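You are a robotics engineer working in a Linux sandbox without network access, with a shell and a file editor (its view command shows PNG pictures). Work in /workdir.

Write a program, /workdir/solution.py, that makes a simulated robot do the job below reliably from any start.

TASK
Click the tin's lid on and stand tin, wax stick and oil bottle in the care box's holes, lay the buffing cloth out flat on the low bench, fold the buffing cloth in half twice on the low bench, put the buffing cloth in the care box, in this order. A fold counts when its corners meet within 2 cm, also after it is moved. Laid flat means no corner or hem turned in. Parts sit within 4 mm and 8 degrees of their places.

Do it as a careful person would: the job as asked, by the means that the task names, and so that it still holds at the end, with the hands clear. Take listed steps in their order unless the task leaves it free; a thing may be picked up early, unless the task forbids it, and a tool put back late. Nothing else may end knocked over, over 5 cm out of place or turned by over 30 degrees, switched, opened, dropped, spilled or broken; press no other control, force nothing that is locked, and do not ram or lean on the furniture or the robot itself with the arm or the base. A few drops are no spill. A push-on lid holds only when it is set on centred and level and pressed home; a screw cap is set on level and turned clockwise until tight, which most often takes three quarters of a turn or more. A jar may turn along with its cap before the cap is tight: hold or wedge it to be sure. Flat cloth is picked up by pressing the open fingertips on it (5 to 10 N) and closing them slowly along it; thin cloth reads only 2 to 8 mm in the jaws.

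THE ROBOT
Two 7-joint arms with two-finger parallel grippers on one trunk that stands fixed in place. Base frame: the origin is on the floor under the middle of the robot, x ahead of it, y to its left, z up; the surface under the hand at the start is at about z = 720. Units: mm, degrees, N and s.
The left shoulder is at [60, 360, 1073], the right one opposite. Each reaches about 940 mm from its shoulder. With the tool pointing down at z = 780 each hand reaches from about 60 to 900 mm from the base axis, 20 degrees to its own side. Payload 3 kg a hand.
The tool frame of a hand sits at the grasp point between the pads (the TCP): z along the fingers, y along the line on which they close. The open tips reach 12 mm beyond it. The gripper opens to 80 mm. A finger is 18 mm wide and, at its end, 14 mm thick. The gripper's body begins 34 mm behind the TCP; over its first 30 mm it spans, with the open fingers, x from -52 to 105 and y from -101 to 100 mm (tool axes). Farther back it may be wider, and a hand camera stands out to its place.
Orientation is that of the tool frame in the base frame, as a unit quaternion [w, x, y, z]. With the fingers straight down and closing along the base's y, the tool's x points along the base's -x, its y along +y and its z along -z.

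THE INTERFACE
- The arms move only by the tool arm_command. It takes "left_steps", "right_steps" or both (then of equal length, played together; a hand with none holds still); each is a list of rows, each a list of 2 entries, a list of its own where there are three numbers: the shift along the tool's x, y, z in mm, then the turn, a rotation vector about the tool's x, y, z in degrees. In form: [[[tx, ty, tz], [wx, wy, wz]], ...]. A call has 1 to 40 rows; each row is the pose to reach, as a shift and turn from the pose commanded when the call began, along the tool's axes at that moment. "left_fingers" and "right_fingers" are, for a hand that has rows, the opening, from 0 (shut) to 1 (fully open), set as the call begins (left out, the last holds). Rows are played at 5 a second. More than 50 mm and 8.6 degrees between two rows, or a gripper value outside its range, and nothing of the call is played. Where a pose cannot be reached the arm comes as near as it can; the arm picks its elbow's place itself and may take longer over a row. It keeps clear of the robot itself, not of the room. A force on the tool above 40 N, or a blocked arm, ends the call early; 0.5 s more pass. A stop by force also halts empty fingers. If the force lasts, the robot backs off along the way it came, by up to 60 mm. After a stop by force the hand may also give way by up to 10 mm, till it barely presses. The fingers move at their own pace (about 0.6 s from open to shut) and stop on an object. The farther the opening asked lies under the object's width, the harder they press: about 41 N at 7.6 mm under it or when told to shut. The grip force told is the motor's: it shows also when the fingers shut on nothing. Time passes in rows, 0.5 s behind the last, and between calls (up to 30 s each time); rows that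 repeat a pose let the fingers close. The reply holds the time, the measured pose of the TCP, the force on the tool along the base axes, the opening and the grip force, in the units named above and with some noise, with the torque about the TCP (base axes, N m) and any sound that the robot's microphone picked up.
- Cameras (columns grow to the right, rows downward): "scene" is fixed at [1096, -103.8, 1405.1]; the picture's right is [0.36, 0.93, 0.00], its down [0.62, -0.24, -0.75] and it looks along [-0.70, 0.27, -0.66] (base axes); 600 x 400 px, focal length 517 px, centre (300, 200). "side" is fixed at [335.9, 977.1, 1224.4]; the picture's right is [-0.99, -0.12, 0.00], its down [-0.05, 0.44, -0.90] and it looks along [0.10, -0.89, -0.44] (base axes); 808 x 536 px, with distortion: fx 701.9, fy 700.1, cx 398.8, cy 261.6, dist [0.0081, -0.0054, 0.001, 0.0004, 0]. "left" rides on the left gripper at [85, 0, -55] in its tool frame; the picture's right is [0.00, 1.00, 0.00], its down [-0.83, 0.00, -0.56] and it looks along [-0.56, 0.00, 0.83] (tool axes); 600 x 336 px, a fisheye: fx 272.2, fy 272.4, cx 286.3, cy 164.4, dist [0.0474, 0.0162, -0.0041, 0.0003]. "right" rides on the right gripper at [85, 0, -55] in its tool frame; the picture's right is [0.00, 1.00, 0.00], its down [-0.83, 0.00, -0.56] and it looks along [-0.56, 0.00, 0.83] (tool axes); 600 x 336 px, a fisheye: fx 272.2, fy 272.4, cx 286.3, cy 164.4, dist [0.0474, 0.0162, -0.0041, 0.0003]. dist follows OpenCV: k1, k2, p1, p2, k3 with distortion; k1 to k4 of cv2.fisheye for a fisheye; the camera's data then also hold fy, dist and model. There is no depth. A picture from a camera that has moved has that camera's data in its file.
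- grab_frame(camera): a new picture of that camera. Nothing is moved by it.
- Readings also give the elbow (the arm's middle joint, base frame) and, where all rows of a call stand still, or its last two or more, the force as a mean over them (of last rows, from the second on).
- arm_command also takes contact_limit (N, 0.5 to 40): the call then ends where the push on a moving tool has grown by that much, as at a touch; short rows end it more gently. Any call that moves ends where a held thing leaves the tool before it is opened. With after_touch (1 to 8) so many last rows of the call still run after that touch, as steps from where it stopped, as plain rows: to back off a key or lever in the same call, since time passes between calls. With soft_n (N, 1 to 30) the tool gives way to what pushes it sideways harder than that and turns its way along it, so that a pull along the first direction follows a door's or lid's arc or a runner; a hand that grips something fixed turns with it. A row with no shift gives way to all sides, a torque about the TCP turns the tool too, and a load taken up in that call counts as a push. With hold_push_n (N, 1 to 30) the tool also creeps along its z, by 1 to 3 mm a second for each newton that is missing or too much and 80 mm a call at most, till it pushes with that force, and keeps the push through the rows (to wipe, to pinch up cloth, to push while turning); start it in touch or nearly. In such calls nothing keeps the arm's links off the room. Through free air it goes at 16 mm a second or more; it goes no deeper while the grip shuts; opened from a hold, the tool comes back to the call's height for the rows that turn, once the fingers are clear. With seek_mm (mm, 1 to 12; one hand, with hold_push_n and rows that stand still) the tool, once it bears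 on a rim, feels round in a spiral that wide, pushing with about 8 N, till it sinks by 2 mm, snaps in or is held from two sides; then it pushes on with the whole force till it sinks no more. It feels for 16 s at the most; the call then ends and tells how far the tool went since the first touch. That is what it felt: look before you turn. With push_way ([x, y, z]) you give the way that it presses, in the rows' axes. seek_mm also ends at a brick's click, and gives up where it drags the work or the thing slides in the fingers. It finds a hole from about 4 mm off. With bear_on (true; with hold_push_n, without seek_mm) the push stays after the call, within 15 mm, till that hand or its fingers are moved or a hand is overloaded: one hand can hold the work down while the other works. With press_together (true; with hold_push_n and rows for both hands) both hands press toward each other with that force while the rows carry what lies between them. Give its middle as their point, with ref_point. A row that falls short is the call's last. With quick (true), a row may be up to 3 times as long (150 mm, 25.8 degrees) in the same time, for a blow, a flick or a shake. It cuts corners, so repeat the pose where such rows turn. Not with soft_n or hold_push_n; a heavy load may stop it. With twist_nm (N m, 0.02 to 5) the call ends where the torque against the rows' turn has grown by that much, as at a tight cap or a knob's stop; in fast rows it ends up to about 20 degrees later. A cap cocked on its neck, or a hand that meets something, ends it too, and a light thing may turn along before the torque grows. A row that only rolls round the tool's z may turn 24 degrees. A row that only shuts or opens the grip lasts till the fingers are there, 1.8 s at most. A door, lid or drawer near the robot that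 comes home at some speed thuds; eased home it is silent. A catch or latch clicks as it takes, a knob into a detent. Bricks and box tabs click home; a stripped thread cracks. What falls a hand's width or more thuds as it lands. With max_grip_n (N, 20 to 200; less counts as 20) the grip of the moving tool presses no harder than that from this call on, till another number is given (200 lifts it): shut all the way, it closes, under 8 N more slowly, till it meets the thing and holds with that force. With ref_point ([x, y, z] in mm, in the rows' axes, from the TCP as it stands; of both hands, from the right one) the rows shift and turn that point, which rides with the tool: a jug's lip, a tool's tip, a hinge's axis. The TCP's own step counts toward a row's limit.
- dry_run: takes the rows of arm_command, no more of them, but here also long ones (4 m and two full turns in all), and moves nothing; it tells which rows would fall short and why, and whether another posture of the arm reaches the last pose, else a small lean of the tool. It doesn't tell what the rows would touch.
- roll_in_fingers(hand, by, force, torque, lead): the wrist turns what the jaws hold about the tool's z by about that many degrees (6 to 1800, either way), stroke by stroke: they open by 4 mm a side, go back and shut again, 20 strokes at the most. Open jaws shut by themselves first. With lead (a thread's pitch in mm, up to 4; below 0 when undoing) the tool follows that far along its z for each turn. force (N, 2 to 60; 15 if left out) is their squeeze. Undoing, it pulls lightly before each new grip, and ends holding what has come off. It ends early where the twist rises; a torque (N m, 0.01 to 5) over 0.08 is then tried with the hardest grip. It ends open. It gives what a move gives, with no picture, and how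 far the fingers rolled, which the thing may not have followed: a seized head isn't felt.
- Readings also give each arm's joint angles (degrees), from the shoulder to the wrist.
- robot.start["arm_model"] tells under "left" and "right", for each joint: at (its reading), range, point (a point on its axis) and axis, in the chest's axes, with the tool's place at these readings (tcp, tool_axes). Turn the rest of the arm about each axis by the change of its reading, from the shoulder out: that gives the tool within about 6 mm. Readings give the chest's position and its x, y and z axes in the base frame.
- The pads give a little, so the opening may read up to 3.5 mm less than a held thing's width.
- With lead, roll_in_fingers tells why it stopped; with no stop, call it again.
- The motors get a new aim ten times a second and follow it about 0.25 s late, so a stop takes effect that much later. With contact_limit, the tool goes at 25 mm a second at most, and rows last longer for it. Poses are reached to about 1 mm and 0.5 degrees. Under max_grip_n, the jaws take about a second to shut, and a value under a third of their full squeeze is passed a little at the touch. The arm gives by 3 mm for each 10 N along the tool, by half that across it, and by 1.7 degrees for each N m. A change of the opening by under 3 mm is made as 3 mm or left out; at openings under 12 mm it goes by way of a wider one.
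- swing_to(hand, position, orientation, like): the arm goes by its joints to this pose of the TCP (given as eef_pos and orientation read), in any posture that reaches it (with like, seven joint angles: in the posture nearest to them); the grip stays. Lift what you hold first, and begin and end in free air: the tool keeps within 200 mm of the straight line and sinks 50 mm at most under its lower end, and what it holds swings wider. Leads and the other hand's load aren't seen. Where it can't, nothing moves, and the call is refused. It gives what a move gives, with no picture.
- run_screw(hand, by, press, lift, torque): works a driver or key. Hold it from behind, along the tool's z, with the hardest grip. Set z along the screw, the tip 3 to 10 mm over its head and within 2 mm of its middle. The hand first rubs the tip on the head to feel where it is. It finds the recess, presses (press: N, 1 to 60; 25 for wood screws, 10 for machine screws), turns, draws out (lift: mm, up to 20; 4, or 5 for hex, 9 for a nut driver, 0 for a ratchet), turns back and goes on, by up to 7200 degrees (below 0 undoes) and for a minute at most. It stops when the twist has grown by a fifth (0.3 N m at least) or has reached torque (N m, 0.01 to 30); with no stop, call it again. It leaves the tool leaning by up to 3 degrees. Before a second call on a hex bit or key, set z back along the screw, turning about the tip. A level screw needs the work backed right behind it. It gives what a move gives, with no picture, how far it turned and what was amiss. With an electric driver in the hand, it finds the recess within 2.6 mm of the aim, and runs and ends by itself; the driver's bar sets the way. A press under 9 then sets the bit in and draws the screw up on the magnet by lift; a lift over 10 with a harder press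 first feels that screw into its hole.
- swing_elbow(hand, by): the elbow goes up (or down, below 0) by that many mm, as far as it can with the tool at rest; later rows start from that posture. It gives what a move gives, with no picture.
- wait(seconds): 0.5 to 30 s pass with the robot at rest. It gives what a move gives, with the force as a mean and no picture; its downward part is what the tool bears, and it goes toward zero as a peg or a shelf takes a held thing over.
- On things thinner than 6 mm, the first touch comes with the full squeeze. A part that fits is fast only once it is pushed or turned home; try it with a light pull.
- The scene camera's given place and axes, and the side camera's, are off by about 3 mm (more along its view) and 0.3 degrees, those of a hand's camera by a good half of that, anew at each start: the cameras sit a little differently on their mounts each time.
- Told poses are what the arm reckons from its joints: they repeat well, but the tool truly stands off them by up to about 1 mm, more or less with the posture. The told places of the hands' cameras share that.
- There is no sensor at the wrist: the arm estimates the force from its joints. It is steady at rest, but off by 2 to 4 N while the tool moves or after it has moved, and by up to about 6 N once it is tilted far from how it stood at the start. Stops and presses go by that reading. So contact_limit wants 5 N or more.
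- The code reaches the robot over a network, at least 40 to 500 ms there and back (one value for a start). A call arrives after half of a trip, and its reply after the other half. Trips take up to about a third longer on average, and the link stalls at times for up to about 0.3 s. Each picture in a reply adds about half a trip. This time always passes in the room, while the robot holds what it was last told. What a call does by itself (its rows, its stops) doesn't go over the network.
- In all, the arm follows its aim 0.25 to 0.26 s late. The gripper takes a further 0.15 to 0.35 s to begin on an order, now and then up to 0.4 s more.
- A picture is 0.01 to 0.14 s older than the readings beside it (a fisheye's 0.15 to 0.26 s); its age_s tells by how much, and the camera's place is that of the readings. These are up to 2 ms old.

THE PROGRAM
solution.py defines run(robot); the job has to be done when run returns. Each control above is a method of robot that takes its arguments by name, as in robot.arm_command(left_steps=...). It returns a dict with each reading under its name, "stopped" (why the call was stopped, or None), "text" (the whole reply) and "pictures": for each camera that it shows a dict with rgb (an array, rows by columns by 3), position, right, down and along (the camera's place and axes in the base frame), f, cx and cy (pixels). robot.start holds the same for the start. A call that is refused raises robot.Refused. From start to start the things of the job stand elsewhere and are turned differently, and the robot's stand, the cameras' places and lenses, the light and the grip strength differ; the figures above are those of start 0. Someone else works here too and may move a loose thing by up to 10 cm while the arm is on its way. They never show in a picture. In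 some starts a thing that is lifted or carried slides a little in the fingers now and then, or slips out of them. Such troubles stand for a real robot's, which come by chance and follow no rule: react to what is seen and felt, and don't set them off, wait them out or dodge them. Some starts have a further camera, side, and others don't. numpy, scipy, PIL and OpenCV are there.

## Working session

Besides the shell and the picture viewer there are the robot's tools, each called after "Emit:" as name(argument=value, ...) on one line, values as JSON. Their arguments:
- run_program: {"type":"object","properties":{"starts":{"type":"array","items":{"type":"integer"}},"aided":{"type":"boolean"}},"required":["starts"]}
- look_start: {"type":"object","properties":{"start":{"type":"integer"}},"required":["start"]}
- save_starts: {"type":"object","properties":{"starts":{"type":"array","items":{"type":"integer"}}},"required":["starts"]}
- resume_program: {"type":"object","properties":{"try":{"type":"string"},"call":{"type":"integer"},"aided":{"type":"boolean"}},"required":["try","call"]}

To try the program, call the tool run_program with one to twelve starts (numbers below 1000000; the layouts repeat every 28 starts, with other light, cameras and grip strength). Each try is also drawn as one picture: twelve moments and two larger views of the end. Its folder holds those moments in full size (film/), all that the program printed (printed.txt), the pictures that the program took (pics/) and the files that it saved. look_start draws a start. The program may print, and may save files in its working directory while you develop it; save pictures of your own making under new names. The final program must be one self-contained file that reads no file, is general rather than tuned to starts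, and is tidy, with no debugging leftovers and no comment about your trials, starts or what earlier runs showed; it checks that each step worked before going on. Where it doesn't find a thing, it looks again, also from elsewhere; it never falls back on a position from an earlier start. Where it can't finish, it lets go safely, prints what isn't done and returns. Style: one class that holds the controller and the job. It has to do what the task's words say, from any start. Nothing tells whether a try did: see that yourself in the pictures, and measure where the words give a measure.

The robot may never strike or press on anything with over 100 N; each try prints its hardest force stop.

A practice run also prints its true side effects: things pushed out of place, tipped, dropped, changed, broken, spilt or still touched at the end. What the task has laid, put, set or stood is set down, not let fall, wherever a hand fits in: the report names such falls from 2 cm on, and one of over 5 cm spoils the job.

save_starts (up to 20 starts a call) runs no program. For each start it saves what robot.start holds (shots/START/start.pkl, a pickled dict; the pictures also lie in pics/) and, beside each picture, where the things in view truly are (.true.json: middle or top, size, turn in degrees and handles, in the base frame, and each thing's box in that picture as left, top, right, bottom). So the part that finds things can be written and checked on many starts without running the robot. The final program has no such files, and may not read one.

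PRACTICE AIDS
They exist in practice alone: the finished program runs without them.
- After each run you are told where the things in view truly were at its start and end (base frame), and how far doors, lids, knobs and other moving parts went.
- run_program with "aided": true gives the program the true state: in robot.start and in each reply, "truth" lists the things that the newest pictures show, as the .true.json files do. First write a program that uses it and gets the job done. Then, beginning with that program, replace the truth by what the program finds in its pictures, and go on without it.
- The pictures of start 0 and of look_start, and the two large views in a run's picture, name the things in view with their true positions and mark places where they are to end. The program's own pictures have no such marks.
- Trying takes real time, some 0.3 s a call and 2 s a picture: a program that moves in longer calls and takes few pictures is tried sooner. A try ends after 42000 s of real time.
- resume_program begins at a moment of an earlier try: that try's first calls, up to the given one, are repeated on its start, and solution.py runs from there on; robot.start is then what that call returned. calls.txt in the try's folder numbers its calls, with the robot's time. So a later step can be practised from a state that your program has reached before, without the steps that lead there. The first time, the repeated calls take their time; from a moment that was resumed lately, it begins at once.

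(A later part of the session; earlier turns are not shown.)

```bash
cd /workdir && cat src/e_sheet.py src/i_job.py src/z_dev.py; cat dev/x1.py dev/xb.sh dev/xr.sh dev/xv.py dev/c6.py
```

```text
def largest_patch(mask):
    """The pixels (column, row) round the largest patch of a mask."""
    mask = cv2.morphologyEx(mask.astype(np.uint8), cv2.MORPH_OPEN, np.ones((3, 3), np.uint8))
    contours = cv2.findContours(mask, cv2.RETR_EXTERNAL, cv2.CHAIN_APPROX_NONE)[0]
    contour = max(contours, key=cv2.contourArea, default=None)
    if contour is None or cv2.contourArea(contour) < 300:
        raise RuntimeError('the cloth is not to be seen')
    return contour[:, 0]


def cloth_outline(pictures, middle, reach, step, z=BENCH + 2):
    """The outline of the cloth on a level plane, within some reach of a point. Later pictures count for more."""
    plane = grid(middle[:2] - reach, middle[:2] + reach, z, step)
    votes = sum(3 ** k * sample(evidence(picture, 'cloth'), project(picture, plane)) for k, picture in enumerate(pictures))
    columns, rows = largest_patch(votes > 0).T
    return plane[rows, columns]


def area(outline):
    return cv2.contourArea(outline[:, :2].astype(np.float32))


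def corner(outline, toward):
    """The point of an outline that sticks out most toward an azimuth, and whether it is a clean right angle."""
    around = np.roll(outline, -np.argmax(outline @ heading(toward)), 0)
    tip, hems, offsets = around[0], [], []
    for side in (around, around[::-1]):
        distance = np.linalg.norm(side - tip, axis=1)
        points = side[np.argmax(distance > 10):np.argmax(distance > 55)]
        if len(points) < 5:
            return SimpleNamespace(point=tip, clean=False)
        hem = unit(points[-3:].mean(0) - points[:3].mean(0))
        hems.append(hem)
        offsets.append(abs(np.cross(points - tip, hem)[:, 2]).max())
    log('    corner', tip[:2].round(), 'angle %.0f' % np.degrees(np.arccos(hems[0] @ hems[1])), np.round(offsets, 1))  #D
    return SimpleNamespace(point=tip, clean=abs(hems[0] @ hems[1]) < 0.3 and max(offsets) < 7)


def corner_spread(outline, toward):
    """How far apart the corners of the plies lie; they make steps where the outline sticks out toward an azimuth."""
    tip = outline[np.argmax(outline @ heading(toward))]
    near = outline[np.linalg.norm(outline - tip, axis=1) < 45]
    first, last = (near[np.argmax(near @ heading(toward + side))] for side in (-31, 31))
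    return np.linalg.norm(first - last)


def quad(outline):
    """The four corners of a sheet (near right, near left, far left, far right), and how far its hems stray."""
    yaw = wrap(cv2.minAreaRect(outline[:, :2].astype(np.float32))[2], 90)
    corners = np.array([outline[np.argmax(outline @ heading(yaw + side))] for side in (225, 135, 45, 315)])
    polygon = corners[:, :2].astype(np.float32)
    return corners, max(abs(cv2.pointPolygonTest(polygon, (float(x), float(y)), True)) for x, y, _ in outline[::3])


def sides(corners):
    """Lengths of the near, left, far and right sides."""
    return np.linalg.norm(np.roll(corners, -1, 0) - corners, axis=1)


def taut(hang, travel):
    """The way down that keeps a hanging cloth taut, level at first and steep at last: height over the end, distance to it."""
    return [(t * (hang + 15), t * t * travel) for t in np.linspace(1, 0, 7)]


def lowest_sight(picture):
    """The line of sight to the lowest tip of the hanging cloth."""
    pixels = largest_patch(evidence(picture, 'cloth') > 0)
    matrix = np.array([[picture['f'], 0, picture['cx']], [0, picture['fy'], picture['cy']], [0, 0, 1]])
    flat = cv2.fisheye.undistortPoints(pixels[None].astype(float), matrix, np.array(picture['dist'], float))[0]
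    sights = flat @ np.array([picture['right'], picture['down']]) + picture['along']
    return unit(sights[np.argmin(sights[:, 2] / np.hypot(sights[:, 0], sights[:, 1]))])


def meeting(origins, sights):
    """The point nearest to some lines, and how far it is off them."""
    across = np.eye(3) - np.einsum('ij,ik->ijk', sights, sights)
    point = np.linalg.solve(across.sum(0), np.einsum('ijk,ik->j', across, origins))
    return point, np.linalg.norm(np.einsum('ijk,ik->ij', across, point - origins), axis=1).max()

    # ---------------------------------------------------------------- the job

    def take_stock(self):
        """Looks where the box stands, and if that is news, where the things are."""
        if self.find_box():
            names = ['tin'] if self.lid_on else ['lid', 'open tin']
            self.survey([name for name in names + ['stick', 'bottle'] if not (self.load and self.load.name == name)
                         and not (name in self.things and self.in_hole(name, self.things[name]))])

    def recover(self):
        """After a step with the small things has failed: sets down what is still held, and frees the hands."""
        self.stay(SHOULDER, 3)
        if self.load and self.opening(self.load.hand) < 8:
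            self.load = None
        for hand in SHOULDER:
            holds = self.load and self.load.hand == hand
            self.move({hand: raised(self.aim[hand], max(900 - self.aim[hand][0][2], 0))},
                      fingers=None if holds else {hand: 80})
        if self.load and (self.load.hand == 'right' or self.load.name == 'lid'):
            self.put_aside()
        self.take_stock()
        if self.load:
            self.put_aside()

    def persist(self, step, *arguments, tries=4):
        for _ in range(tries - 1):
            try:
                return step(*arguments)
            except RuntimeError as error:
                log('ERROR', error)  #D
                self.attempt(self.recover)
        return step(*arguments)


import pickle, time, traceback
DEV = SimpleNamespace(n=0, truth=None, t=time.time())
TRUE = {'open tin': 'polish tin', 'tin': 'polish tin', 'lid': 'polish lid', 'stick': 'wax stick', 'bottle': 'oil bottle', 'cloth': 'buffing cloth', 'box': 'care box'}
def log(*a):
    with open('log.txt', 'a') as f: print(*a, file=f)
def true(name):
    for t in DEV.truth or []:
        if t['name'] == TRUE[name] and 'centre' in t: return t
def dev_call(job, paths, first, options):
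    DEV.n += 1; r = job.reading; DEV.truth = r.get('truth')
    known = ('eef_pos', 'orientation', 'force', 'torque', 'opening', 'angles', 'elbow', 'chest', 'clock', 'text', 'pictures', 'truth', 'stopped', 'joints allow', 'stops so far')
    extra = {k: v for k, v in r.items() if not any(w in k for w in known)}
    for h, p in paths.items():
        pm, rm = job.pose(h); g = p[first:first + 40][-1]
        log(f'  #{DEV.n} {h[0]} t={r["clock"]} rt={time.time()-DEV.t:.0f} n={len(p)} {",".join(k[:6] for k in options)} at {pm.round()} err {(pm-g[0]).round(1)} {angle_between(rm, g[1]):.1f} F {np.round(r[h+"_contact_force"])} op {r[h+"_opening"]} J {np.round(r[h+"_joint angles"]).astype(int).tolist()} {r["stopped"] or ""} {extra or ""}')
def dev_dry(job, hand, poses, reply):
    DEV.n += 1
    bad = [v for k, v in reply.items() if 'fall short' in k]
    if bad: log(f'  #{DEV.n} dry {hand} {poses[-1][0].round()} side {twist(hand, *poses[-1])[1]:.0f} FAIL', str(bad)[:140])
def dev_picture(job, hand, picture, reply):
    DEV.n += 1; DEV.truth = reply.get('truth')
    import inspect
    note = [f.function for f in inspect.stack()[2:5] if f.function not in ('look', '<listcomp>')][0]
    log(f'  #{DEV.n} picture {hand} {note}', ' '.join(f"{k[0]}{np.array(true(k)['centre']).astype(int).tolist()}/{true(k)['tilt']}" for k in ('tin', 'lid', 'stick', 'bottle') if true(k)) if not getattr(DEV, 'cloth', 0) else '')
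    if getattr(DEV, 'cloth', 0) and true('cloth'): t = true('cloth'); log('     cloth', np.array(t['own_corners']).astype(int).tolist(), 'top', t['top_z'], 'open', t['lies_open'])
    pickle.dump({'pic': picture, 'truth': DEV.truth, 'white': job.white[hand], 'load': job.load and dict(vars(job.load)), 'last': {k: v for k, v in job.reading.items() if k not in ('pictures', 'text', 'arm_model')}}, open(f'p{DEV.n:03d}_{note}.pkl', 'wb'))
def dev_thing(job, name, pose, note):
    t = true(name)
    if pose is None: return log('   ', note, name, 'None')
    log('   ', note, name, pose.middle.round(1), 'tilt %.0f az %.0f match %.2f' % (tilt(pose), azimuth(pose.axes[:, 2 if tilt(pose) > 1 else 0]), pose.match), t and f"err {(pose.middle - t['centre']).round(1)} true tilt {t['tilt']}")
def dev_cloth():
    t = true('cloth')
    if not t: return ''
    K = np.array(t['own_corners'], float)
    return 'TRUE open %.2f top %.0f sides %s diag %s z %s' % (t['lies_open'], t['top_z'], sides(K).round().astype(int).tolist(), np.linalg.norm(K[:2] - K[2:], axis=1).round().astype(int).tolist(), (K[:, 2] - 720).astype(int).tolist())
def dev_rel():
    t = true('cloth')
    if not t: return 'unseen'
    K = np.array(t['own_corners'], float); o = np.argsort(K[:, 2], kind='stable')
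    return 'TRUE spread %.0f / %.0f' % tuple(max(np.linalg.norm((a - b)[:n]) for a in K for b in K) for n in (2, 3)) + ' %s top %d' % ((K - (*K[0, :2], 720)).round().astype(int).tolist(), t['top_z'])
def dev_tip(tip):
    t = true('cloth')
    if not t: return ''
    K = np.array(t['own_corners'], float); d = K - tip
    return 'true %s z %s' % (d[np.argmin(np.linalg.norm(d, axis=1))].round().astype(int).tolist(), np.sort(d[:, 2]).astype(int).tolist())

def snap(job, note, hands=('left',)):
    for hand in hands: job.picture(hand)
    log('  == %s' % note, [job.opening(h) for h in SHOULDER], dev_rel(), '#%d' % DEV.n)
def xpinch(job, poses, width, push, drift=None, slack=0):
    job.move({h: raised(p, 42) for h, p in poses.items()}, {h: raised(p, 2) for h, p in poses.items()}, step=30, fingers=dict.fromkeys(poses, width))
    job.stay(poses, 6, hold_push_n=push)
    for opening in () if drift is None else (*np.arange(width - 7, 11.0, -7), 0):
        job.move({h: (at(point + drift * (width - opening) / 2, job.aim[h][0][2]), axes) for h, (point, axes) in poses.items()},
                 rest=1, fingers=dict.fromkeys(poses, float(opening)), hold_push_n=push)
    if slack:
        job.stay(poses, 2, slack, hold_push_n=push); snap(job, 'half shut')
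        job.move(job.lifted(poses, 3 + push * .3), rest=1); job.stay(poses, 3, 0)
    elif job.stay(poses, 2, 0, hold_push_n=push): job.stay(poses, 2, 0, hold_push_n=push)
    job.move(job.lifted(poses, 18), step=9, fingers=dict.fromkeys(poses, 0))
def held(job):
    tips = {h: p + 6 * a[:, 2] for h, (p, a) in job.aim.items()}
    return np.linalg.norm(tips['left'] - tips['right']), azimuth(tips['left'] - tips['right'])
def sweep(job, way, h):
    job.stay(SHOULDER, 2, 24)
    job.move(*({hand: (p + far * heading(way) + high * UP, a) for hand, (p, a) in job.aim.items()} for far, high in ((10, 10), (12 + h, 12))), step=8)
    job.move(job.lifted(SHOULDER, 60), step=20)
def xlay(job, hang, h, steep=1.06):
    span, along = held(job)
    job.move(*[job.line(at(job.aim['right'][0], z), span, along) for z in (830, 945)], step=35, rest=3)
    snap(job, 'hanging')
    end = np.array([np.clip(job.farthest(890) - 175, 440, 520), job.free_edge() + INSET, BENCH + 25])
    job.lay(end, 180, STEEP * (1, steep) * hang / 150, span)
    snap(job, 'laid')
    return end, span
def xsee(job, end, span):
    job.withdraw_right()
    middle = at(end + (68, span / 2, 0), BENCH + 4)
    corners, stray = quad(cloth_outline([job.overlook(middle - 30 * heading(90), 327)], middle, 320, 1, middle[2]))
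    log('  == folded 175', sides(corners).round(), 'stray %.0f' % stray, dev_rel(), '#%d' % DEV.n)
    return corners
def spread():
    K = np.array(true('cloth')['own_corners'], float)
    return max(np.linalg.norm(a - b) for a in K for b in K)
def fold2(job, W=80, N=8, along=2, left=17, right=9, slack=0, steep=1.06):
    log('  == fold2', W, N, along, left, right, slack, steep)
    middle = at(job.aim['left'][0] + (0, 85, 0), BENCH + 3)
    corners = quad(cloth_outline([job.picture('left')], middle, 320, 1, middle[2]))[0]
    hems = job.side_hems(corners); job.look_at_hems(hems, 2)
    xpinch(job, {h: job.hem_pose(h, hem, along, {'left': left, 'right': right}[h], BENCH + 16, 2) for h, hem in hems.items()}, W, N, slack=slack)
    snap(job, 'grip', SHOULDER)
    end, span = xlay(job, 175 - W / 2, W / 2, steep)
    sweep(job, 180, W / 2)
    return xsee(job, end, span)
def spine(job, corners, W=48, N=8, nose=-4, drift=1, roll=0, left=17, right=9, steep=1.06, how='sweep'):
    log('  == spine', W, N, nose, drift, roll, left, right, steep, how)
    hems = job.side_hems(corners[:2]); job.look_at_hems(hems, 4); onward = hems['left'][1]
    poses = {h: job.hem_pose(h, hem, W / 2 + nose, {'left': left, 'right': right}[h], BENCH + 22, 4) for h, hem in hems.items()}
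    poses = {h: (p, turn(np.cross(onward, UP), roll) @ a) for h, (p, a) in poses.items()}
    xpinch(job, poses, W, N, drift * onward if drift else None)
    snap(job, 'grip', SHOULDER)
    end, span = xlay(job, 175 - W - max(nose, 0), W / 2, steep)
    if how == 'sweep': sweep(job, 180, W / 2 + 15)
    else:
        job.stay(SHOULDER, 4, hold_push_n=6); poses = dict(job.aim)
        for opening in (*np.arange(18, W - 3, 10), W):
            job.move({h: (at(p + (6 - opening) / 2 * heading(0), job.aim[h][0][2]), a) for h, (p, a) in poses.items()}, rest=1, fingers=dict.fromkeys(poses, float(opening)), hold_push_n=6)
        job.move(job.lifted(SHOULDER, 70), step=20)
    return xsee(job, end, span)
def run(robot):
    job, s = resumed(robot)
    try: plan(job)
    except Exception: log('FATAL', traceback.format_exc()[-500:])
def fixed(job, cam):
    reply = job.robot.grab_frame(camera=cam); DEV.n += 1; DEV.truth = reply.get('truth')
    pickle.dump({'pic': reply['pictures'][cam], 'truth': DEV.truth}, open(f'p{DEV.n:03d}_snap.pkl', 'wb'))
def umbrella(job, W=48, N=8, inset=9):
    middle = at(job.aim['left'][0] + (0, 85, 0), BENCH + 3)
    corners = quad(cloth_outline([job.picture('left')], middle, 320, 1, middle[2]))[0]
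    hem = job.side_hems(corners)['right']
    job.move({'left': (at((480, 420), 1000), tool(90))})
    pose = job.hem_pose('right', hem, 0, inset, BENCH + 16, 2)
    job.move({'right': raised(pose, 108)})
    xpinch(job, {'right': pose}, W, N); snap(job, 'grip', ['right'])
    top = at((560, 130), 1150)
    job.move({'right': (pose[0] + (0, 50, 150), pose[1])}, {'right': (top, tool(270))}, step=30, rest=4); snap(job, 'hang', ['right'])
    fixed(job, 'scene')
    def view(az, dist=260):
        axes = tool(az, 56, az + 180); point = top - (0, 0, 150)
        job.move({'left': (point - axes @ (dist * CAMERA_ALONG + CAMERA_AT), axes)}, rest=1, fingers={'left': 80}); snap(job, 'view %d' % az)
    view(90); job.attempt(view, 135)
    for side in (225, 180):
        job.move({'right': (top, tool(side))}, rest=3); snap(job, 'turned', ['right']); job.attempt(view, 90); fixed(job, 'scene')
    job.move({'right': (top, tool(180, 27, 180))}, rest=3); snap(job, 'tilted', ['right']); snap(job, 'tilted'); fixed(job, 'scene')
#!/bin/bash
# xb.sh 'python body of plan(job)'
cd /workdir; printf 'def plan(job):\n    %s\n' "$1" > dev/plan.py; dev/build.sh dev/known.py dev/x1.py dev/plan.py
#!/bin/bash
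cd /workdir; for d in $(ls -d runs/* | tail -${1:-1}); do echo $d; grep -E -A${2:-0} "  == |FATAL|ERROR" $d/log.txt | grep -v '^--' | sed -e 's/TRUE spread//' -e 's/  == //' | cut -c1-150; done
import sys,glob; sys.path.insert(0,'/workdir/dev')
from show import *
d=sorted(glob.glob('runs/*'))[-int(sys.argv[1])]
fs=[f for f in sorted(glob.glob(d+'/p*.pkl')) if any(k in f for k in sys.argv[2].split(','))]
ims=[]
for f in fs:
    o=raw(f); ims.append((255*(o/255.)**0.75).astype('uint8'))
mont(ims,'dev/m.png',3,float(sys.argv[3]) if len(sys.argv)>3 else 0.8)

def run(robot):
    import os, re, random
    m = re.search(r'start(\d+)', os.getcwd()); v = int(m.group(1)) if m else int(os.environ.get('V', 0))
    k = STARTS.index(v) if v in STARTS else v
    DEV.k = k - 5; DEV.spread = 36; DEV.j = k * 5
    def vary():
        DEV.k += 5; j = DEV.k
        DEV.w2 = (52, 58)[j % 2]; DEV.slow = j // 2 % 2; DEV.path1 = ('taut', 'steep')[(j // 4 + j) % 2]; DEV.leave1 = ('flat', 'sweep')[j % 3 == 2]
        DEV.leave2 = ('sweep', 'none', 'flat')[j % 3]
        log('  == variant', {k: x for k, x in vars(DEV).items() if k in ('w2', 'slow', 'path1', 'leave1', 'leave2')})
    def spine():
        DEV.j += 1; j = DEV.j
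        DEV.w3, DEV.drift = ((36, 0), (30, 1), (28, 0), (40, 1))[j % 4]
        was = DEV.leave2
        DEV.leave2 = ('sweep', 'none', 'flat')[j % 3]; DEV.leave3 = ('flat', 'none')[j % 3 == 1]
        log('  == spine after', was, 'w3', DEV.w3, 'drift', DEV.drift, 'leave', DEV.leave2, DEV.leave3)
    def practise(corners):
        for _ in range(int(os.environ.get('REPS', 3))):
            enough(); spine()
            corners = job.lay_quartered(*job.take_spine(corners))
        spine(); log('  == to box')
        return corners
    def enough():
        if time.time() - DEV.t > LIMIT: raise TimeoutError('time')
    DEV.enough, DEV.vary, DEV.practise = enough, vary, practise
    job = CareBoxJob(robot)
    try:
        job.take_stock()
        if not os.environ.get('NORIGID'):
            job.persist(job.close_tin)
            for name in HOLES: job.persist(job.stow, name)
    except Exception as e:
        log('FATAL', traceback.format_exc()[-500:])
        job.load = None; job.attempt(job.recover)
    DEV.cloth = 1
    try:
        for _ in range(int(os.environ.get('ROUNDS', 9))):
            job.pack_cloth(); log('  == boxed')
            job.park('right')
    except TimeoutError:
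        log('FATAL time')
    except Exception as e:
        log('FATAL', traceback.format_exc()[-600:])
    job.free_hands()
STARTS = [196, 198, 200, 202, 204, 205, 207, 209, 213, 216, 218, 222]
LIMIT = 8400
```

```bash
cd /workdir && cat src/g_rigid.py; cat dev/known.py | head -30; cat dev/show.py dev/state.py
```

```text
    # ---------------------------------------------------------------- finding the box and the things

    def in_box(self, x, y, z):
        return self.box.middle + self.box.axes @ (x, y, z)

    def seat(self, name):
        return self.in_box(*HOLES[name][:2], FLOOR + height(name) / 2)

    def in_hole(self, name, pose):
        return name in HOLES and tilt(pose) < 1 and np.linalg.norm(pose.middle - self.seat(name)) < 5

    def find_box(self):
        """Finds the box, and how far the left camera sits off its told place; tells whether the box has been moved."""
        self.park('right')
        old = self.box
        stowed = [name for name, pose in self.things.items() if self.in_hole(name, pose)]
        targets = [(540, 60), (540, -120), (560, 240), (660, 60), (440, 0)]
        for target in [None, old.middle + (30, 80, 0), *targets] if old else targets:
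            box = old if target is None else spot_box(self.overlook(at(target, INSERT), 440, 180))
            if not box:
                continue
            over = box.middle + box.axes @ (5, 116, INSERT + 150 + (60 if self.load else 0))
            box, error, contrast = fit_box([self.look('left', (over, tool(side))) for side in (235, 145, 55)], box)
            log('box', box.middle.round(1), round(azimuth(box.axes[:, 0]), 1), 'camera', error.round(1), 'contrast %.2f' % contrast)  #D
            if contrast > 0.5:
                self.box = box
                self.bench = at(box.middle, BENCH) if old is None else self.bench
                self.camera_error['left'] += error
                self.things.update({name: SimpleNamespace(middle=self.seat(name), axes=box.axes) for name in stowed})
                return old is None or np.linalg.norm(box.middle - old.middle) > 5
        raise RuntimeError('the care box was not found')

    def box_in_place(self, picture):
        box, _, contrast = fit_box([picture], self.box)
        shift = box.middle + 116 * box.axes[:, 1] - self.in_box(0, 116, 0)
        log('    box check', shift.round(1), 'contrast %.2f' % contrast)  #D
        return contrast > 0.3 and np.linalg.norm(shift) < 5

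    def survey(self, names, around=None):
        """Looks for things from three sides: all over the board and the bench, or close round a point."""
        self.rise('left', 880)
        self.unwind('left')
        if around is None:
            views = [(self.in_box(-20, 200, BOARD), 320, 90, 30), (self.in_box(0, 200, BOARD), 320, 180, 30),
                     (self.in_box(50, 150, BOARD), 430, 180, 0)]
        else:
            views = [(around, 260, 80, 15), (around, 260, 190, 15), (around, 280, 135, -10),
                     (around, 300, 180, 35), (around, 300, 120, 35)]
        poses = [pose for pose in (self.viewpoint(*view) for view in views) if at_ease('left', pose)][:3]
        pictures = [self.look('left', pose) for pose in poses if self.can_follow('left', [pose])][::-1]
        for name in names:
            self.things.pop(name, None)
        for name in sorted(names, key=list(PROFILES).index):
            pose = search(name, pictures, self.box, self.things) if len(pictures) > 1 else None
            dev_thing(self, name, pose, 'survey')  #D
            if pose and pose.match > (0.5 if name == 'lid' else 0.08):
                self.things[name] = pose

    def find(self, name):
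        """Makes sure that a thing's place is known; unless it stands upright, it is looked at from close by."""
        for around in (None, self.in_box(-60, 330, BOARD), self.in_box(200, 200, BOARD), self.in_box(0, 0, BOARD)):
            if name not in self.things:
                self.survey([name], around)
        if name in self.things and tilt(self.things[name]) > 1:
            self.survey([name], self.things[name].middle)
        if name not in self.things:
            raise RuntimeError(f'the {name} was not found')
        return self.things[name]

    def confirm(self, name, picture):
        """Refits a thing in a close picture, and tells how far it moved; forgets it if it is no longer there."""
        old = self.things.pop(name)
        middle, spread = old.middle, np.array([4, 4, 0, 0, 0, 8])
        if tilt(old) < 1:
            middle = at(middle, terrain(self.box, outside(name, old)).max() + height(name) / 2)
        above = RIM - 4 if self.in_hole(name, old) else 0
        pose = climb(matcher(name, [picture], 4, self.things, above=above), middle, old.axes, spread)
        pose = climb(matcher(name, [picture], 1.5, self.things, above=above), pose.middle, pose.axes, spread / 4, 8, 30)
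        dev_thing(self, name, pose, 'confirm')  #D
        if pose.match < (0.6 if name == 'lid' else 0.15):
            raise RuntimeError(f'the {name} is no longer in its place')
        self.things[name] = pose
        return np.linalg.norm(pose.middle - old.middle)

    def obstacles(self, name, pose, ground):
        """Points of what stands round a pose, but for the named thing and the ground that it rests on."""
        points = grid(pose[0] - 250, pose[0] + 250, 0, 3).reshape(-1, 3)
        points[:, 2] = terrain(self.box, points)
        level = points[:, 2] <= ground + 1
        points[level & (np.linalg.norm(points[:, :2] - pose[0][:2], axis=1) < 75), 2] -= 10
        keep = ~level | (np.arange(len(points)) % 7 == 0)
        return np.vstack([points[keep]] + [outside(other, p) for other, p in self.things.items() if other != name])

    def choose(self, hand, name, poses, width, ground, before=(), enough=8):
        """Of some poses, the first that is clear enough of all else and in reach; failing that, the clearest."""
        gaps = [min(hand_gap(pose, width, self.obstacles(name, pose, ground)), enough) for pose in poses]
        order = [k for k in np.argsort(np.negative(gaps), kind='stable') if gaps[k] > 0.5 and at_ease(hand, poses[k])]
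        for k in order[:10]:
            if self.can_follow(hand, [*before, raised(poses[k], 100), poses[k]]):
                log('   chose', k, 'gap %.1f' % gaps[k], 'side %.0f' % twist(hand, *poses[k])[1])  #D
                return poses[k]
        return None

    # ---------------------------------------------------------------- picking and placing

    def grip_poses(self, name, lean=0):
        """Ways to take a thing: from above if it stands, else across it with the hand leaning toward its top."""
        thing = self.things[name]
        axis = thing.axes[:, 2]
        if tilt(thing) < 1:
            point = thing.middle + (GRIP_HEIGHT[name] - height(name) / 2) * UP
            sides = np.arange(45, 300, 15.0) if name != 'stick' else azimuth(thing.axes[:, 0]) + np.arange(0, 360, 90)
            return [(point, tool(side)) for side in sorted(sides, key=lambda side: abs(wrap(side - 165)))]
        point = thing.middle + axis * (height(name) / 2 - (12 if squat(name) else 18))
        point[2] = max(point[2], outside(name, thing)[:, 2].min() + 14.5 + 9 * np.sin(np.radians(lean)))
        return [(point, tool(azimuth(axis) + flip, lean, azimuth(-axis))) for flip in (0, 180)]

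    def ground_under(self, name):
        return terrain(self.box, outside(name, self.things[name])).min()

    def pick(self, hand, name, grip):
        """Takes a thing by the given pose, which follows the thing if a last look shows it a little elsewhere."""
        width = 2 * radius(name)
        self.rise(hand, 865)
        hover = raised(grip, max(outside(name, self.things[name])[:, 2].max() + 45 - grip[0][2], 60))
        self.move({hand: (at(grip[0], max(hover[0][2], 865)), grip[1])}, {hand: hover}, rest=2, fingers={hand: 80})
        old = self.things[name]
        if self.confirm(name, self.picture(hand)) > 12:
            raise RuntimeError(f'the {name} has been moved')
        thing = self.things[name]
        spin = thing.axes @ old.axes.T if name == 'stick' or tilt(thing) > 1 else np.eye(3)
        grip = thing.middle + spin @ (grip[0] - old.middle), spin @ grip[1]
        self.settle(hand, raised(grip, 32), fingers={hand: min(width + 18, 80)})
        if self.move({hand: grip}, step=8, contact_limit=8):
            self.things.pop(name)
            raise RuntimeError(f'the fingers met something on the way to the {name}')
        self.stay([hand], 3, 0)
        del self.things[name]
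        if abs(self.opening(hand) - width + 1) > 5:
            raise RuntimeError(f'the {name} is not in the fingers')
        position, axes = self.pose(hand)
        middle = (thing.middle - position) @ axes * (1, 0, 1)
        self.load = SimpleNamespace(name=name, hand=hand, middle=middle, axes=axes.T @ thing.axes)

    def holding_at(self, middle, axes):
        """The hand's pose, turned as given, that puts the middle of its load at a point."""
        return middle - axes @ self.load.middle, axes

    def carry(self, pose, over=0):
        """Carries the load to a pose, clear of what stands on the way."""
        hand, name = self.load.hand, self.load.name
        start = self.aim[hand]
        way = np.linspace(start[0], pose[0], 20)
        tops = [outside(other, thing)[:, 2].max() for other, thing in self.things.items()
                if np.linalg.norm(way[:, :2] - thing.middle[:2], axis=1).min() < 85]
        z = max(max([RIM, *tops]) + 14 + GRIP_HEIGHT[name], 820, start[0][2] + over)
        self.move({hand: (at(start[0], z), start[1])}, {hand: (at(pose[0], max(z, pose[0][2])), pose[1])},
                  {hand: pose}, step=30, rest=2)

    def release(self, spare=20):
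        hand, self.load = self.load.hand, None
        self.stay([hand], 2, min(self.opening(hand) + spare, 80))
        position, axes = self.aim[hand]
        self.move({hand: (position - 35 * axes[:, 2], axes)}, step=12)

    def set_down(self, pose):
        """Sets the load down at a pose, by touch, and lets go."""
        hand, name = self.load.hand, self.load.name
        self.carry(raised(pose, 15))
        self.move({hand: raised(pose, -12)}, step=4, contact_limit=6)
        position, axes = self.pose(hand)
        self.things[name] = SimpleNamespace(middle=position + axes @ self.load.middle, axes=axes @ self.load.axes)
        self.release()

    def free_spots(self, name):
        """Places on the bench in front of the board that the left hand reaches with ease."""
        spots = [self.in_box(x, y, BENCH) for x in (215, 245, 275) for y in (150, 200, 100, 50, 0, -50)]
        spots = [spot for spot in spots if np.linalg.norm(spot[:2] - SHOULDER['left']) < 775
                 and all(np.linalg.norm(spot[:2] - p.middle[:2]) > 90 for o, p in self.things.items() if o != name)]
        return sorted(spots, key=lambda spot: np.linalg.norm(spot[:2] - SHOULDER['left']) > 730)

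    def resting_poses(self, name, grip, lean, sides):
        """Poses of a hand with this grip that rest the thing on a free spot, leaning as given toward each side."""
        thing = self.things[name]
        axis = thing.axes[:, 2]
        spin = azimuth(axis) if tilt(thing) > 1 else azimuth(grip[1][:, 0])
        tip = turn(heading(spin + 90), lean - tilt(thing))
        lowest = ((outside(name, thing) - grip[0]) @ tip.T)[:, 2].min()
        poses = []
        for spot in self.free_spots(name):
            for side in sides:
                change = turn(UP, side - spin) @ tip
                poses.append((at(spot + change @ (grip[0] - thing.middle), BENCH - lowest), change @ grip[1]))
        return poses

    def stand_up(self, name):
        """Moves a thing to a free spot: upright if a hand can manage that, else lying so that it can next time."""
        slope, width, ground = tilt(self.things[name]), 2 * radius(name) + 18, self.ground_under(name)
        rock = 22 if squat(name) else 0
        if slope < 50:
            ways = [(hand, min(slope, lean), 0, range(55, 415, 45)) for hand in SHOULDER for lean in (30, 15, 0)]
        else:
            ways = [('left', 24, rock, (55, 40, 70)), ('left', 0, 90, (55,)), ('right', 0, 90, (55, 145, 190))]
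        self.unwind('left')
        for hand, lean, end_lean, sides in ways:
            if hand == 'right':
                self.park('left')
            for option in self.grip_poses(name, lean)[:1 if end_lean < 90 < 2 * slope else 6]:
                grip = self.choose(hand, name, [option], width, ground, enough=3)
                rest = grip and self.choose(hand, name, self.resting_poses(name, grip, end_lean, sides), width, BENCH,
                                            [raised(grip, 100)])
                if rest:
                    self.pick(hand, name, grip)
                    self.set_down(rest)
                    if hand == 'right':
                        self.park(hand)
                    return self.survey([name], self.things[name].middle)
        self.things.pop(name)
        raise RuntimeError(f'no hand can get at the {name}')

    def standing(self, name, firmly=False):
        """Has a thing stand upright in the left hand's reach, and if asked wholly on one level, as it must to be pressed on."""
        for _ in range(4):
            thing = self.find(name)
            ring = thing.middle + (radius(name) - 2) * np.array([heading(a) for a in range(0, 360, 20)])
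            handy = at_ease('left', (at(thing.middle, 880), tool(180)))
            if tilt(thing) < 1 and handy and not (firmly and np.ptp(terrain(self.box, ring)) > 0):
                return
            self.stand_up(name)
        raise RuntimeError(f'the {name} does not stand')

    def take(self, name):
        self.unwind('left')
        grip = self.choose('left', name, self.grip_poses(name), 2 * radius(name) + 18, self.ground_under(name))
        if grip is None:
            self.things.pop(name)
            raise RuntimeError(f'the left hand cannot get at the {name}')
        self.pick('left', name, grip)

    def put_aside(self):
        """Sets the load down on a free spot, turned as it is."""
        hand, name = self.load.hand, self.load.name
        axes = self.aim[hand][1]
        lowest = outside(name, SimpleNamespace(middle=0, axes=axes @ self.load.axes))[:, 2].min()
        poses = [self.holding_at(at(spot, BENCH - lowest), axes) for spot in self.free_spots(name)]
        pose = self.choose(hand, name, poses, 2 * radius(name) + 18, BENCH)
        if pose is None:
            raise RuntimeError(f'there is no free spot for the {name}')
        self.set_down(pose)

    # ---------------------------------------------------------------- lid, tin, wax stick and bottle

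    def over_tin(self, axes):
        """The hand's pose, turned as given, with the lid in it home on the tin."""
        rise = height('tin') - height('open tin') / 2 - height('lid') / 2
        return self.holding_at(self.things['open tin'].middle + rise * UP, axes)

    def press_lid(self, home):
        """Sets the lid on, feels for the rim if it sits high, and presses; tells whether it clicked."""
        self.settle('left', raised(home, 16))
        self.sounds = ''
        self.move({'left': raised(home, -6)}, step=3, contact_limit=6)
        log('   lid touch', (self.pose('left')[0] - home[0]).round(1))  #D
< truncated lines 265-340 >
...'the {name} does not stand in its hole')

KNOWN = {84: {'box': [501.4, -79.9, 0.0], 'yaw': 0.4, 'cam': [-1.8, -2.1], 'white': {'left': [0.10599999874830246, -0.125], 'right': [0.08380000293254852, -0.12800000607967377]}}, 85: {'box': [497.5, -79.5, 0.0], 'yaw': -0.5, 'cam': [-0.3, 0.5], 'white': {'left': [0.13740000128746033, -0.22259999811649323], 'right': [0.14830000698566437, -0.21160000562667847]}}, 86: {'box': [499.4, 20.5, 0.0], 'yaw': -0.1, 'cam': [-0.6, 1.9], 'white': {'left': [0.1046999990940094, -0.16940000653266907], 'right': [0.11869999766349792, -0.16680000722408295]}}, 87: {'box': [499.8, -28.4, 0.0], 'yaw': -0.0, 'cam': [1.8, 0.4], 'white': {'left': [0.08590000122785568, -0.13019999861717224], 'right': [0.1590999960899353, -0.15780000388622284]}}, 88: {'box': [450.0, -80.8, 0.0], 'yaw': -0.0, 'cam': [2.8, 0.6], 'white': {'left': [0.10029999911785126, -0.14589999616146088], 'right': [0.1128000020980835, -0.15770000219345093]}}, 89: {'box': [449.2, -179.8, 0.0], 'yaw': -0.1, 'cam': [11.5, -4.9], 'white': {'left': [0.12919999659061432, -0.22509999573230743], 'right': [0.1850000023841858, -0.2531000077724457]}}, 90: {'box':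 [500.8, -129.4, 0.0], 'yaw': -0.2, 'cam': [-0.4, 0.4], 'white': {'left': [0.07850000262260437, -0.15809999406337738], 'right': [0.08219999819993973, -0.16670000553131104]}}, 91: {'box': [499.7, -129.0, 0.0], 'yaw': -0.1, 'cam': [0.4, 1.2], 'white': {'left': [0.10750000178813934, -0.16910000145435333], 'right': [0.10729999840259552, -0.27379998564720154]}}, 92: {'box': [449.6, -29.4, 0.0], 'yaw': -0.2, 'cam': [0.6, -0.2], 'white': {'left': [0.07180000096559525, -0.12770000100135803], 'right': [0.06300000101327896, -0.13590000569820404]}}, 93: {'box': [450.0, 19.0, 0.0], 'yaw': -0.0, 'cam': [0.1, -0.2], 'white': {'left': [0.12150000035762787, -0.18160000443458557], 'right': [0.11990000307559967, -0.17399999499320984]}}, 94: {'box': [450.8, -179.2, 0.0], 'yaw': 0.1, 'cam': [-0.1, 0.2], 'white': {'left': [0.09839999675750732, -0.1581999957561493], 'right': [0.09799999743700027, -0.15520000457763672]}}, 95: {'box': [451.1, -128.0, 0.0], 'yaw': 0.0, 'cam': [-2.7, 2.9], 'white': {'left': [0.12759999930858612, -0.22849999368190765], 'right': [0.15060000121593475, -0.23899999260902405]}}, 112: {'box': [499.8, -78.3, 0.0], 'yaw': -0.1, 'cam': [1.4, 2.8], 'white': {'left': [0.08449999988079071, -0.1128000020980835], 'right': [0.11729999631643295, -0.14550000429153442]}}, 113: {'box': [500.4, -79.9, 0.0], 'yaw': -0.1, 'cam': [2.3, -1.1], 'white': {'left': [0.10869999974966049, -0.16769999265670776], 'right': [0.10440000146627426, -0.1720000058412552]}}, 117: {'box': [450.5, -180.8, 0.0], 'yaw': 0.1, 'cam': [1.4, -1.8], 'white': {'left': [0.11289999634027481, -0.20919999480247498], 'right': [0.16249999403953552, -0.21369999647140503]}}, 118: {'box': [501.8, -129.4, 0.0], 'yaw': 0.1, 'cam': [0.6, 1.8], 'white': {'left': [0.1800999939441681, -0.22169999778270721], 'right': [0.13500000536441803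, -0.18649999797344208]}}, 120: {'box': [449.5, -30.1, 0.0], 'yaw': -0.0, 'cam': [1.3, 0.8], 'white': {'left': [0.17900000512599945, -0.19850000739097595], 'right': [0.1200999990105629, -0.16599999368190765]}}, 121: {'box': [449.8, 19.8, 0.0], 'yaw': -0.2, 'cam': [0.9, -0.2], 'white': {'left': [0.125900000333786, -0.14000000059604645], 'right': [0.06759999692440033, -0.10740000009536743]}}, 122: {'box': [451.1, -180.0, 0.0], 'yaw': -0.0, 'cam': [0.4, 0.1], 'white': {'left': [0.0908999964594841, -0.1565999984741211], 'right': [0.10700000077486038, -0.12559999525547028]}}, 123: {'box': [449.7, -129.9, 0.0], 'yaw': -0.3, 'cam': [-0.6, 1.9], 'white': {'left': [0.15489999949932098, -0.17249999940395355], 'right': [0.13760000467300415, -0.17669999599456787]}}, 125: {'box': [450.7, -130.1, 0.0], 'yaw': -0.1, 'cam': [1.4, -0.4], 'white': {'left': [0.09730000048875809, -0.1193000003695488], 'right': [0.08560000360012054, -0.13600000739097595]}}, 126: {'box': [448.9, -80.5, 0.0], 'yaw': -0.1, 'cam': [0.4, -1.1], 'white': {'left': [0.09220000356435776, -0.1136000007390976], 'right': [0.10189999639987946, -0.1298999935388565]}}, 129: {'box': [500.7, -180.1, 0.0], 'yaw': -0.2, 'cam': [0.8, 0.3], 'white': {'left': [0.13570000231266022, -0.1655000001192093], 'right': [0.13289999961853027, -0.13490000367164612]}}, 133: {'box': [498.4, -128.5, 0.0], 'yaw': -0.1, 'cam': [0.7, 1.7], 'white': {'left': [0.10180000215768814, -0.21209999918937683], 'right': [0.14740000665187836, -0.23340000212192535]}}, 140: {'box': [498.5, -79.8, 0.0], 'yaw': -0.1, 'cam': [1.0, -0.6], 'white': {'left': [0.05139999836683273, -0.10040000081062317], 'right': [0.13089999556541443, -0.1574999988079071]}}, 142: {'box': [499.9, 20.8, 0.0], 'yaw': 0.1, 'cam': [0.4, 2.4], 'white': {'left': [0.1031000018119812, -0.1624000072479248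], 'right': [0.10010000318288803, -0.15039999783039093]}}, 143: {'box': [500.0, -30.7, 0.0], 'yaw': -0.1, 'cam': [-1.3, 1.5], 'white': {'left': [0.06310000270605087, -0.12030000239610672], 'right': [0.09989999979734421, -0.14880000054836273]}}, 145: {'box': [450.3, -181.0, 0.0], 'yaw': -0.1, 'cam': [-2.5, -0.1], 'white': {'left': [0.09560000151395798, -0.12280000001192093], 'right': [0.09730000048875809, -0.1387999951839447]}}, 146: {'box': [499.3, -130.2, 0.0], 'yaw': -0.1, 'cam': [-1.1, -0.9], 'white': {'left': [0.13439999520778656, -0.18170000612735748], 'right': [0.13779999315738678, -0.16339999437332153]}}, 148: {'box': [450.3, -29.8, 0.0], 'yaw': -0.3, 'cam': [-0.5, 2.3], 'white': {'left': [0.1023000031709671, -0.16259999573230743], 'right': [0.14499999582767487, -0.18529999256134033]}}, 149: {'box': [449.0, 21.3, 0.0], 'yaw': -0.0, 'cam': [0.6, 3.4], 'white': {'left': [0.15139999985694885, -0.23970000445842743], 'right': [0.14180000126361847, -0.22169999778270721]}}, 151: {'box': [449.9, -129.1, 0.0], 'yaw': 0.1, 'cam': [0.8, 0.7], 'white': {'left': [0.10660000145435333, -0.14589999616146088], 'right': [0.06970000267028809, -0.11079999804496765]}}, 152: {'box': [449.8, -181.5, 0.0], 'yaw': -0.4, 'cam': [1.0, 1.2], 'white': {'left': [0.07590000331401825, -0.11879999935626984], 'right': [0.10119999945163727, -0.15790000557899475]}}, 157: {'box': [500.6, -179.1, 0.0], 'yaw': 0.0, 'cam': [1.4, -0.4], 'white': {'left': [0.13930000364780426, -0.16519999504089355], 'right': [0.12520000338554382, -0.148499995470047]}}, 160: {'box': [501.3, -30.4, 0.0], 'yaw': -0.0, 'cam': [-1.1, 2.0], 'white': {'left': [0.06040000170469284, -0.13210000097751617], 'right': [0.11500000208616257, -0.17720000445842743]}}, 162: {'box': [447.4, -179.9, 0.0], 'yaw': -0.1, 'cam': [0.8, 0.7], 'white':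 {'left': [0.10540000349283218, -0.12929999828338623], 'right': [0.10869999974966049, -0.13410000503063202]}}, 168: {'box': [500.0, -78.9, 0.0], 'yaw': -0.2, 'cam': [0.1, 0.3], 'white': {'left': [0.1177000030875206, -0.15929999947547913], 'right': [0.08879999816417694, -0.11490000039339066]}}, 170: {'box': [500.8, 20.1, 0.0], 'yaw': -0.1, 'cam': [1.2, -2.4], 'white': {'left': [0.14169999957084656, -0.21629999577999115], 'right': [0.1517000049352646, -0.23440000414848328]}}, 171: {'box': [501.1, -29.3, 0.0], 'yaw': -0.1, 'cam': [1.4, 1.8], 'white': {'left': [0.14149999618530273, -0.17630000412464142], 'right': [0.12849999964237213, -0.16439999639987946]}}, 172: {'box': [448.4, -81.0, 0.0], 'yaw': -0.2, 'cam': [1.6, 0.8], 'white': {'left': [0.13300000131130219, -0.15610000491142273], 'right': [0.09059999883174896, -0.12269999831914902]}}, 173: {'box': [449.4, -180.3, 0.0], 'yaw': -0.4, 'cam': [0.2, 0.9], 'white': {'left': [0.22759999334812164, -0.20110000669956207], 'right': [0.06750000268220901, -0.11349999904632568]}}, 175: {'box': [499.2, -129.0, 0.0], 'yaw': -0.2, 'cam': [0.2, 1.3], 'white': {'left': [0.10559999942779541, -0.19099999964237213], 'right': [0.10339999943971634, -0.16529999673366547]}}, 177: {'box': [451.0, 19.9, 0.0], 'yaw': -0.1, 'cam': [-0.7, 1.7], 'white': {'left': [0.12939999997615814, -0.16680000722408295], 'right': [0.147599995136261, -0.17910000681877136]}}, 179: {'box': [452.3, -132.2, 0.0], 'yaw': 0.2, 'cam': [2.1, 1.1], 'white': {'left': [0.14219999313354492, -0.1800999939441681], 'right': [0.1080000028014183, -0.15780000388622284]}}, 180: {'box': [448.8, -179.9, 0.0], 'yaw': 0.1, 'cam': [1.4, 1.7], 'white': {'left': [0.11190000176429749, -0.18289999663829803], 'right': [0.1225999966263771, -0.16509999334812164]}}, 185: {'box': [500.2, -180.2, 0.0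], 'yaw': -0.0, 'cam': [0.3, 0.6], 'white': {'left': [0.1234000027179718, -0.19449999928474426], 'right': [0.16120000183582306, -0.20360000431537628]}}, 188: {'box': [500.7, -29.3, 0.0], 'yaw': -0.1, 'cam': [1.3, -0.9], 'white': {'left': [0.10040000081062317, -0.17829999327659607], 'right': [0.11020000278949738, -0.15850000083446503]}}, 191: {'box': [451.0, -79.3, 0.0], 'yaw': 0.0, 'cam': [2.0, 2.4], 'white': {'left': [0.10329999774694443, -0.17870000004768372], 'right': [0.09099999815225601, -0.16580000519752502]}}, 196: {'box': [500.5, -79.3, 0.0], 'yaw': -0.2, 'cam': [0.6, -0.3], 'white': {'left': [0.0908999964594841, -0.11909999698400497], 'right': [0.061500001698732376, -0.10239999741315842]}}, 198: {'box': [501.7, 19.4, 0.0], 'yaw': -0.1, 'cam': [1.4, -0.5], 'white': {'left': [0.07680000364780426, -0.0778999999165535], 'right': [0.06469999998807907, -0.10649999976158142]}}, 200: {'box': [450.5, -79.6, 0.0], 'yaw': -0.2, 'cam': [-2.6, 0.6], 'white': {'left': [0.10939999669790268, -0.21960000693798065], 'right': [0.12039999663829803, -0.19290000200271606]}}, 202: {'box': [499.9, -130.9, 0.0], 'yaw': -0.2, 'cam': [0.1, -1.7], 'white': {'left': [0.13590000569820404, -0.1995999962091446], 'right': [0.1145000010728836, -0.14659999310970306]}}, 204: {'box': [450.0, -31.1, 0.0], 'yaw': -0.1, 'cam': [-0.6, 0.1], 'white': {'left': [0.07999999821186066, -0.14650000631809235], 'right': [0.10140000283718109, -0.19210000336170197]}}, 205: {'box': [451.2, 20.2, 0.0], 'yaw': -0.1, 'cam': [0.4, 0.4], 'white': {'left': [0.13539999723434448, -0.1784999966621399], 'right': [0.12970000505447388, -0.1843000054359436]}}, 207: {'box': [450.2, -131.0, 0.0], 'yaw': -0.2, 'cam': [-1.2, -0.9], 'white': {'left': [0.10760000348091125, -0.15369999408721924], 'right': [0.07760000228881836, -0.1298000067472458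]}}, 209: {'box': [450.3, -128.7, 0.0], 'yaw': -0.2, 'cam': [0.5, 0.6], 'white': {'left': [0.13979999721050262, -0.20319999754428864], 'right': [0.14429999887943268, -0.16670000553131104]}}, 213: {'box': [500.4, -180.8, 0.0], 'yaw': -0.1, 'cam': [0.5, 2.3], 'white': {'left': [0.07769999653100967, -0.12690000236034393], 'right': [0.08739999681711197, -0.1467999964952469]}}, 216: {'box': [498.9, -30.2, 0.0], 'yaw': -0.5, 'cam': [1.2, 0.5], 'white': {'left': [0.14550000429153442, -0.18240000307559967], 'right': [0.1551000028848648, -0.17520000040531158]}}, 218: {'box': [449.6, -180.4, 0.0], 'yaw': -0.2, 'cam': [0.3, 1.7], 'white': {'left': [0.11209999769926071, -0.17520000040531158], 'right': [0.12970000505447388, -0.17329999804496765]}}, 222: {'box': [501.1, -130.5, 0.0], 'yaw': 0.0, 'cam': [1.3, -0.8], 'white': {'left': [0.1476999968290329, -0.18029999732971191], 'right': [0.10119999945163727, -0.13609999418258667]}}}
def resumed(robot):
    import os, re
    s = int(re.search(r'start(\d+)', os.getcwd()).group(1)); k = KNOWN[s]
    job = CareBoxJob.__new__(CareBoxJob)
    job.robot, job.reading = robot, robot.start
    if 'left_eef_pos' not in robot.start: job.reading = robot.wait(seconds=0.5)
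    job.aim = {h: job.pose(h) for h in SHOULDER}
    job.white = {h: np.array(k['white'].get(h, k['white']['left']), np.float32) for h in SHOULDER}
    job.camera_error = {'left': np.array(k['cam']), 'right': np.zeros(2)}
    job.box = SimpleNamespace(middle=np.array(k['box']), axes=turn(UP, k['yaw'])); job.bench = at(job.box.middle, BENCH)
    job.things = {n: SimpleNamespace(middle=job.seat(n), axes=job.box.axes) for n in HOLES}
    job.load, job.sounds, job.lid_on = None, '', True
    DEV.cloth = 1
    return job, s
import sys,pickle,glob,os; sys.path.insert(0,'/workdir/dev')
import numpy as np,cv2
from base1 import ortho,project
from mont import mont
def th(d,name):
    for t in d['truth'] or []:
        if t['name']==name and 'centre' in t: return t
def top(f,res=1.6,z=722,half=290):
    d=pickle.load(open(f,'rb')); t=th(d,'buffing cloth'); c=np.array(t['centre'])
    x0,y0=c[0]-half,c[1]-half
    o=ortho(d['pic'],x0,x0+2*half,y0,y0+2*half,z,res)[:,:,::-1].copy()
    for k in t['own_corners']: cv2.circle(o,(int((k[1]-y0)/res),int((k[0]-x0)/res)),3,(0,0,255),-1)
    cv2.putText(o,f.split('/')[-2][4:]+' '+os.path.basename(f)[1:-4]+' %.2f'%t['lies_open'],(3,14),0,0.5,(0,255,255),1)
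    return o
def raw(f):
    d=pickle.load(open(f,'rb')); t=th(d,'buffing cloth'); o=d['pic']['rgb'][:,:,::-1].copy()
    if t:
      for k in project(d['pic'],np.array(t['own_corners'])): cv2.circle(o,tuple(int(v) for v in np.clip(k,-999,999)),2,(0,0,255),-1)
    cv2.putText(o,f.split('/')[-2][4:]+' '+os.path.basename(f)[1:-4],(3,14),0,0.5,(0,255,255),1)
    return o
if __name__=='__main__':
    mode,cols,sc=sys.argv[1],int(sys.argv[2]),float(sys.argv[3])
    mont([top(f,sc) if mode=='top' else raw(f) for f in sys.argv[4:]],'/workdir/dev/m.png',cols,1 if mode=='top' else sc)
"""Writes dev/known.py: what the program knew in earlier tries, for resumed experiments."""
import re,sys,glob,pickle,numpy as np
K={}
for d in sorted(glob.glob('/workdir/runs/*_start*')):
    if int(d.split('/')[-1][:3])<11: continue
    try: L=open(d+'/log.txt').read()
    except OSError: continue
    b=re.findall(r'^box \[(.*?)\] (\S+) camera \[(.*?)\]',L,re.M)
    if not b: continue
    white={}
    for f in sorted(glob.glob(d+'/p*.pkl')):
        x=pickle.load(open(f,'rb')); h='left' if np.linalg.norm(np.array(x['pic']['position'])-x['last']['left_eef_pos'])<115 else 'right'
        white[h]=np.round(x['white'],4).tolist()
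        if len(white)==2: break
    K[int(d.split('start')[1])]=dict(box=[float(v) for v in b[-1][0].split()],yaw=float(b[-1][1]),cam=np.sum([[float(v) for v in e[2].split()] for e in b],0).round(2).tolist(),white=white)
open('/workdir/dev/known.py','w').write('\nKNOWN = '+repr(K)+'''
def resumed(robot):
    import os, re
    s = int(re.search(r'start(\\d+)', os.getcwd()).group(1)); k = KNOWN[s]
    job = CareBoxJob.__new__(CareBoxJob)
    job.robot, job.reading = robot, robot.start
    if 'left_eef_pos' not in robot.start: job.reading = robot.wait(seconds=0.5)
    job.aim = {h: job.pose(h) for h in SHOULDER}
    job.white = {h: np.array(k['white'].get(h, k['white']['left']), np.float32) for h in SHOULDER}
    job.camera_error = {'left': np.array(k['cam']), 'right': np.zeros(2)}
    job.box = SimpleNamespace(middle=np.array(k['box']), axes=turn(UP, k['yaw'])); job.bench = at(job.box.middle, BENCH)
    job.things = {n: SimpleNamespace(middle=job.seat(n), axes=job.box.axes) for n in HOLES}
    job.load, job.sounds, job.lid_on = None, '', True
    DEV.cloth = 1
    return job, s
''')
print(list(K))
```

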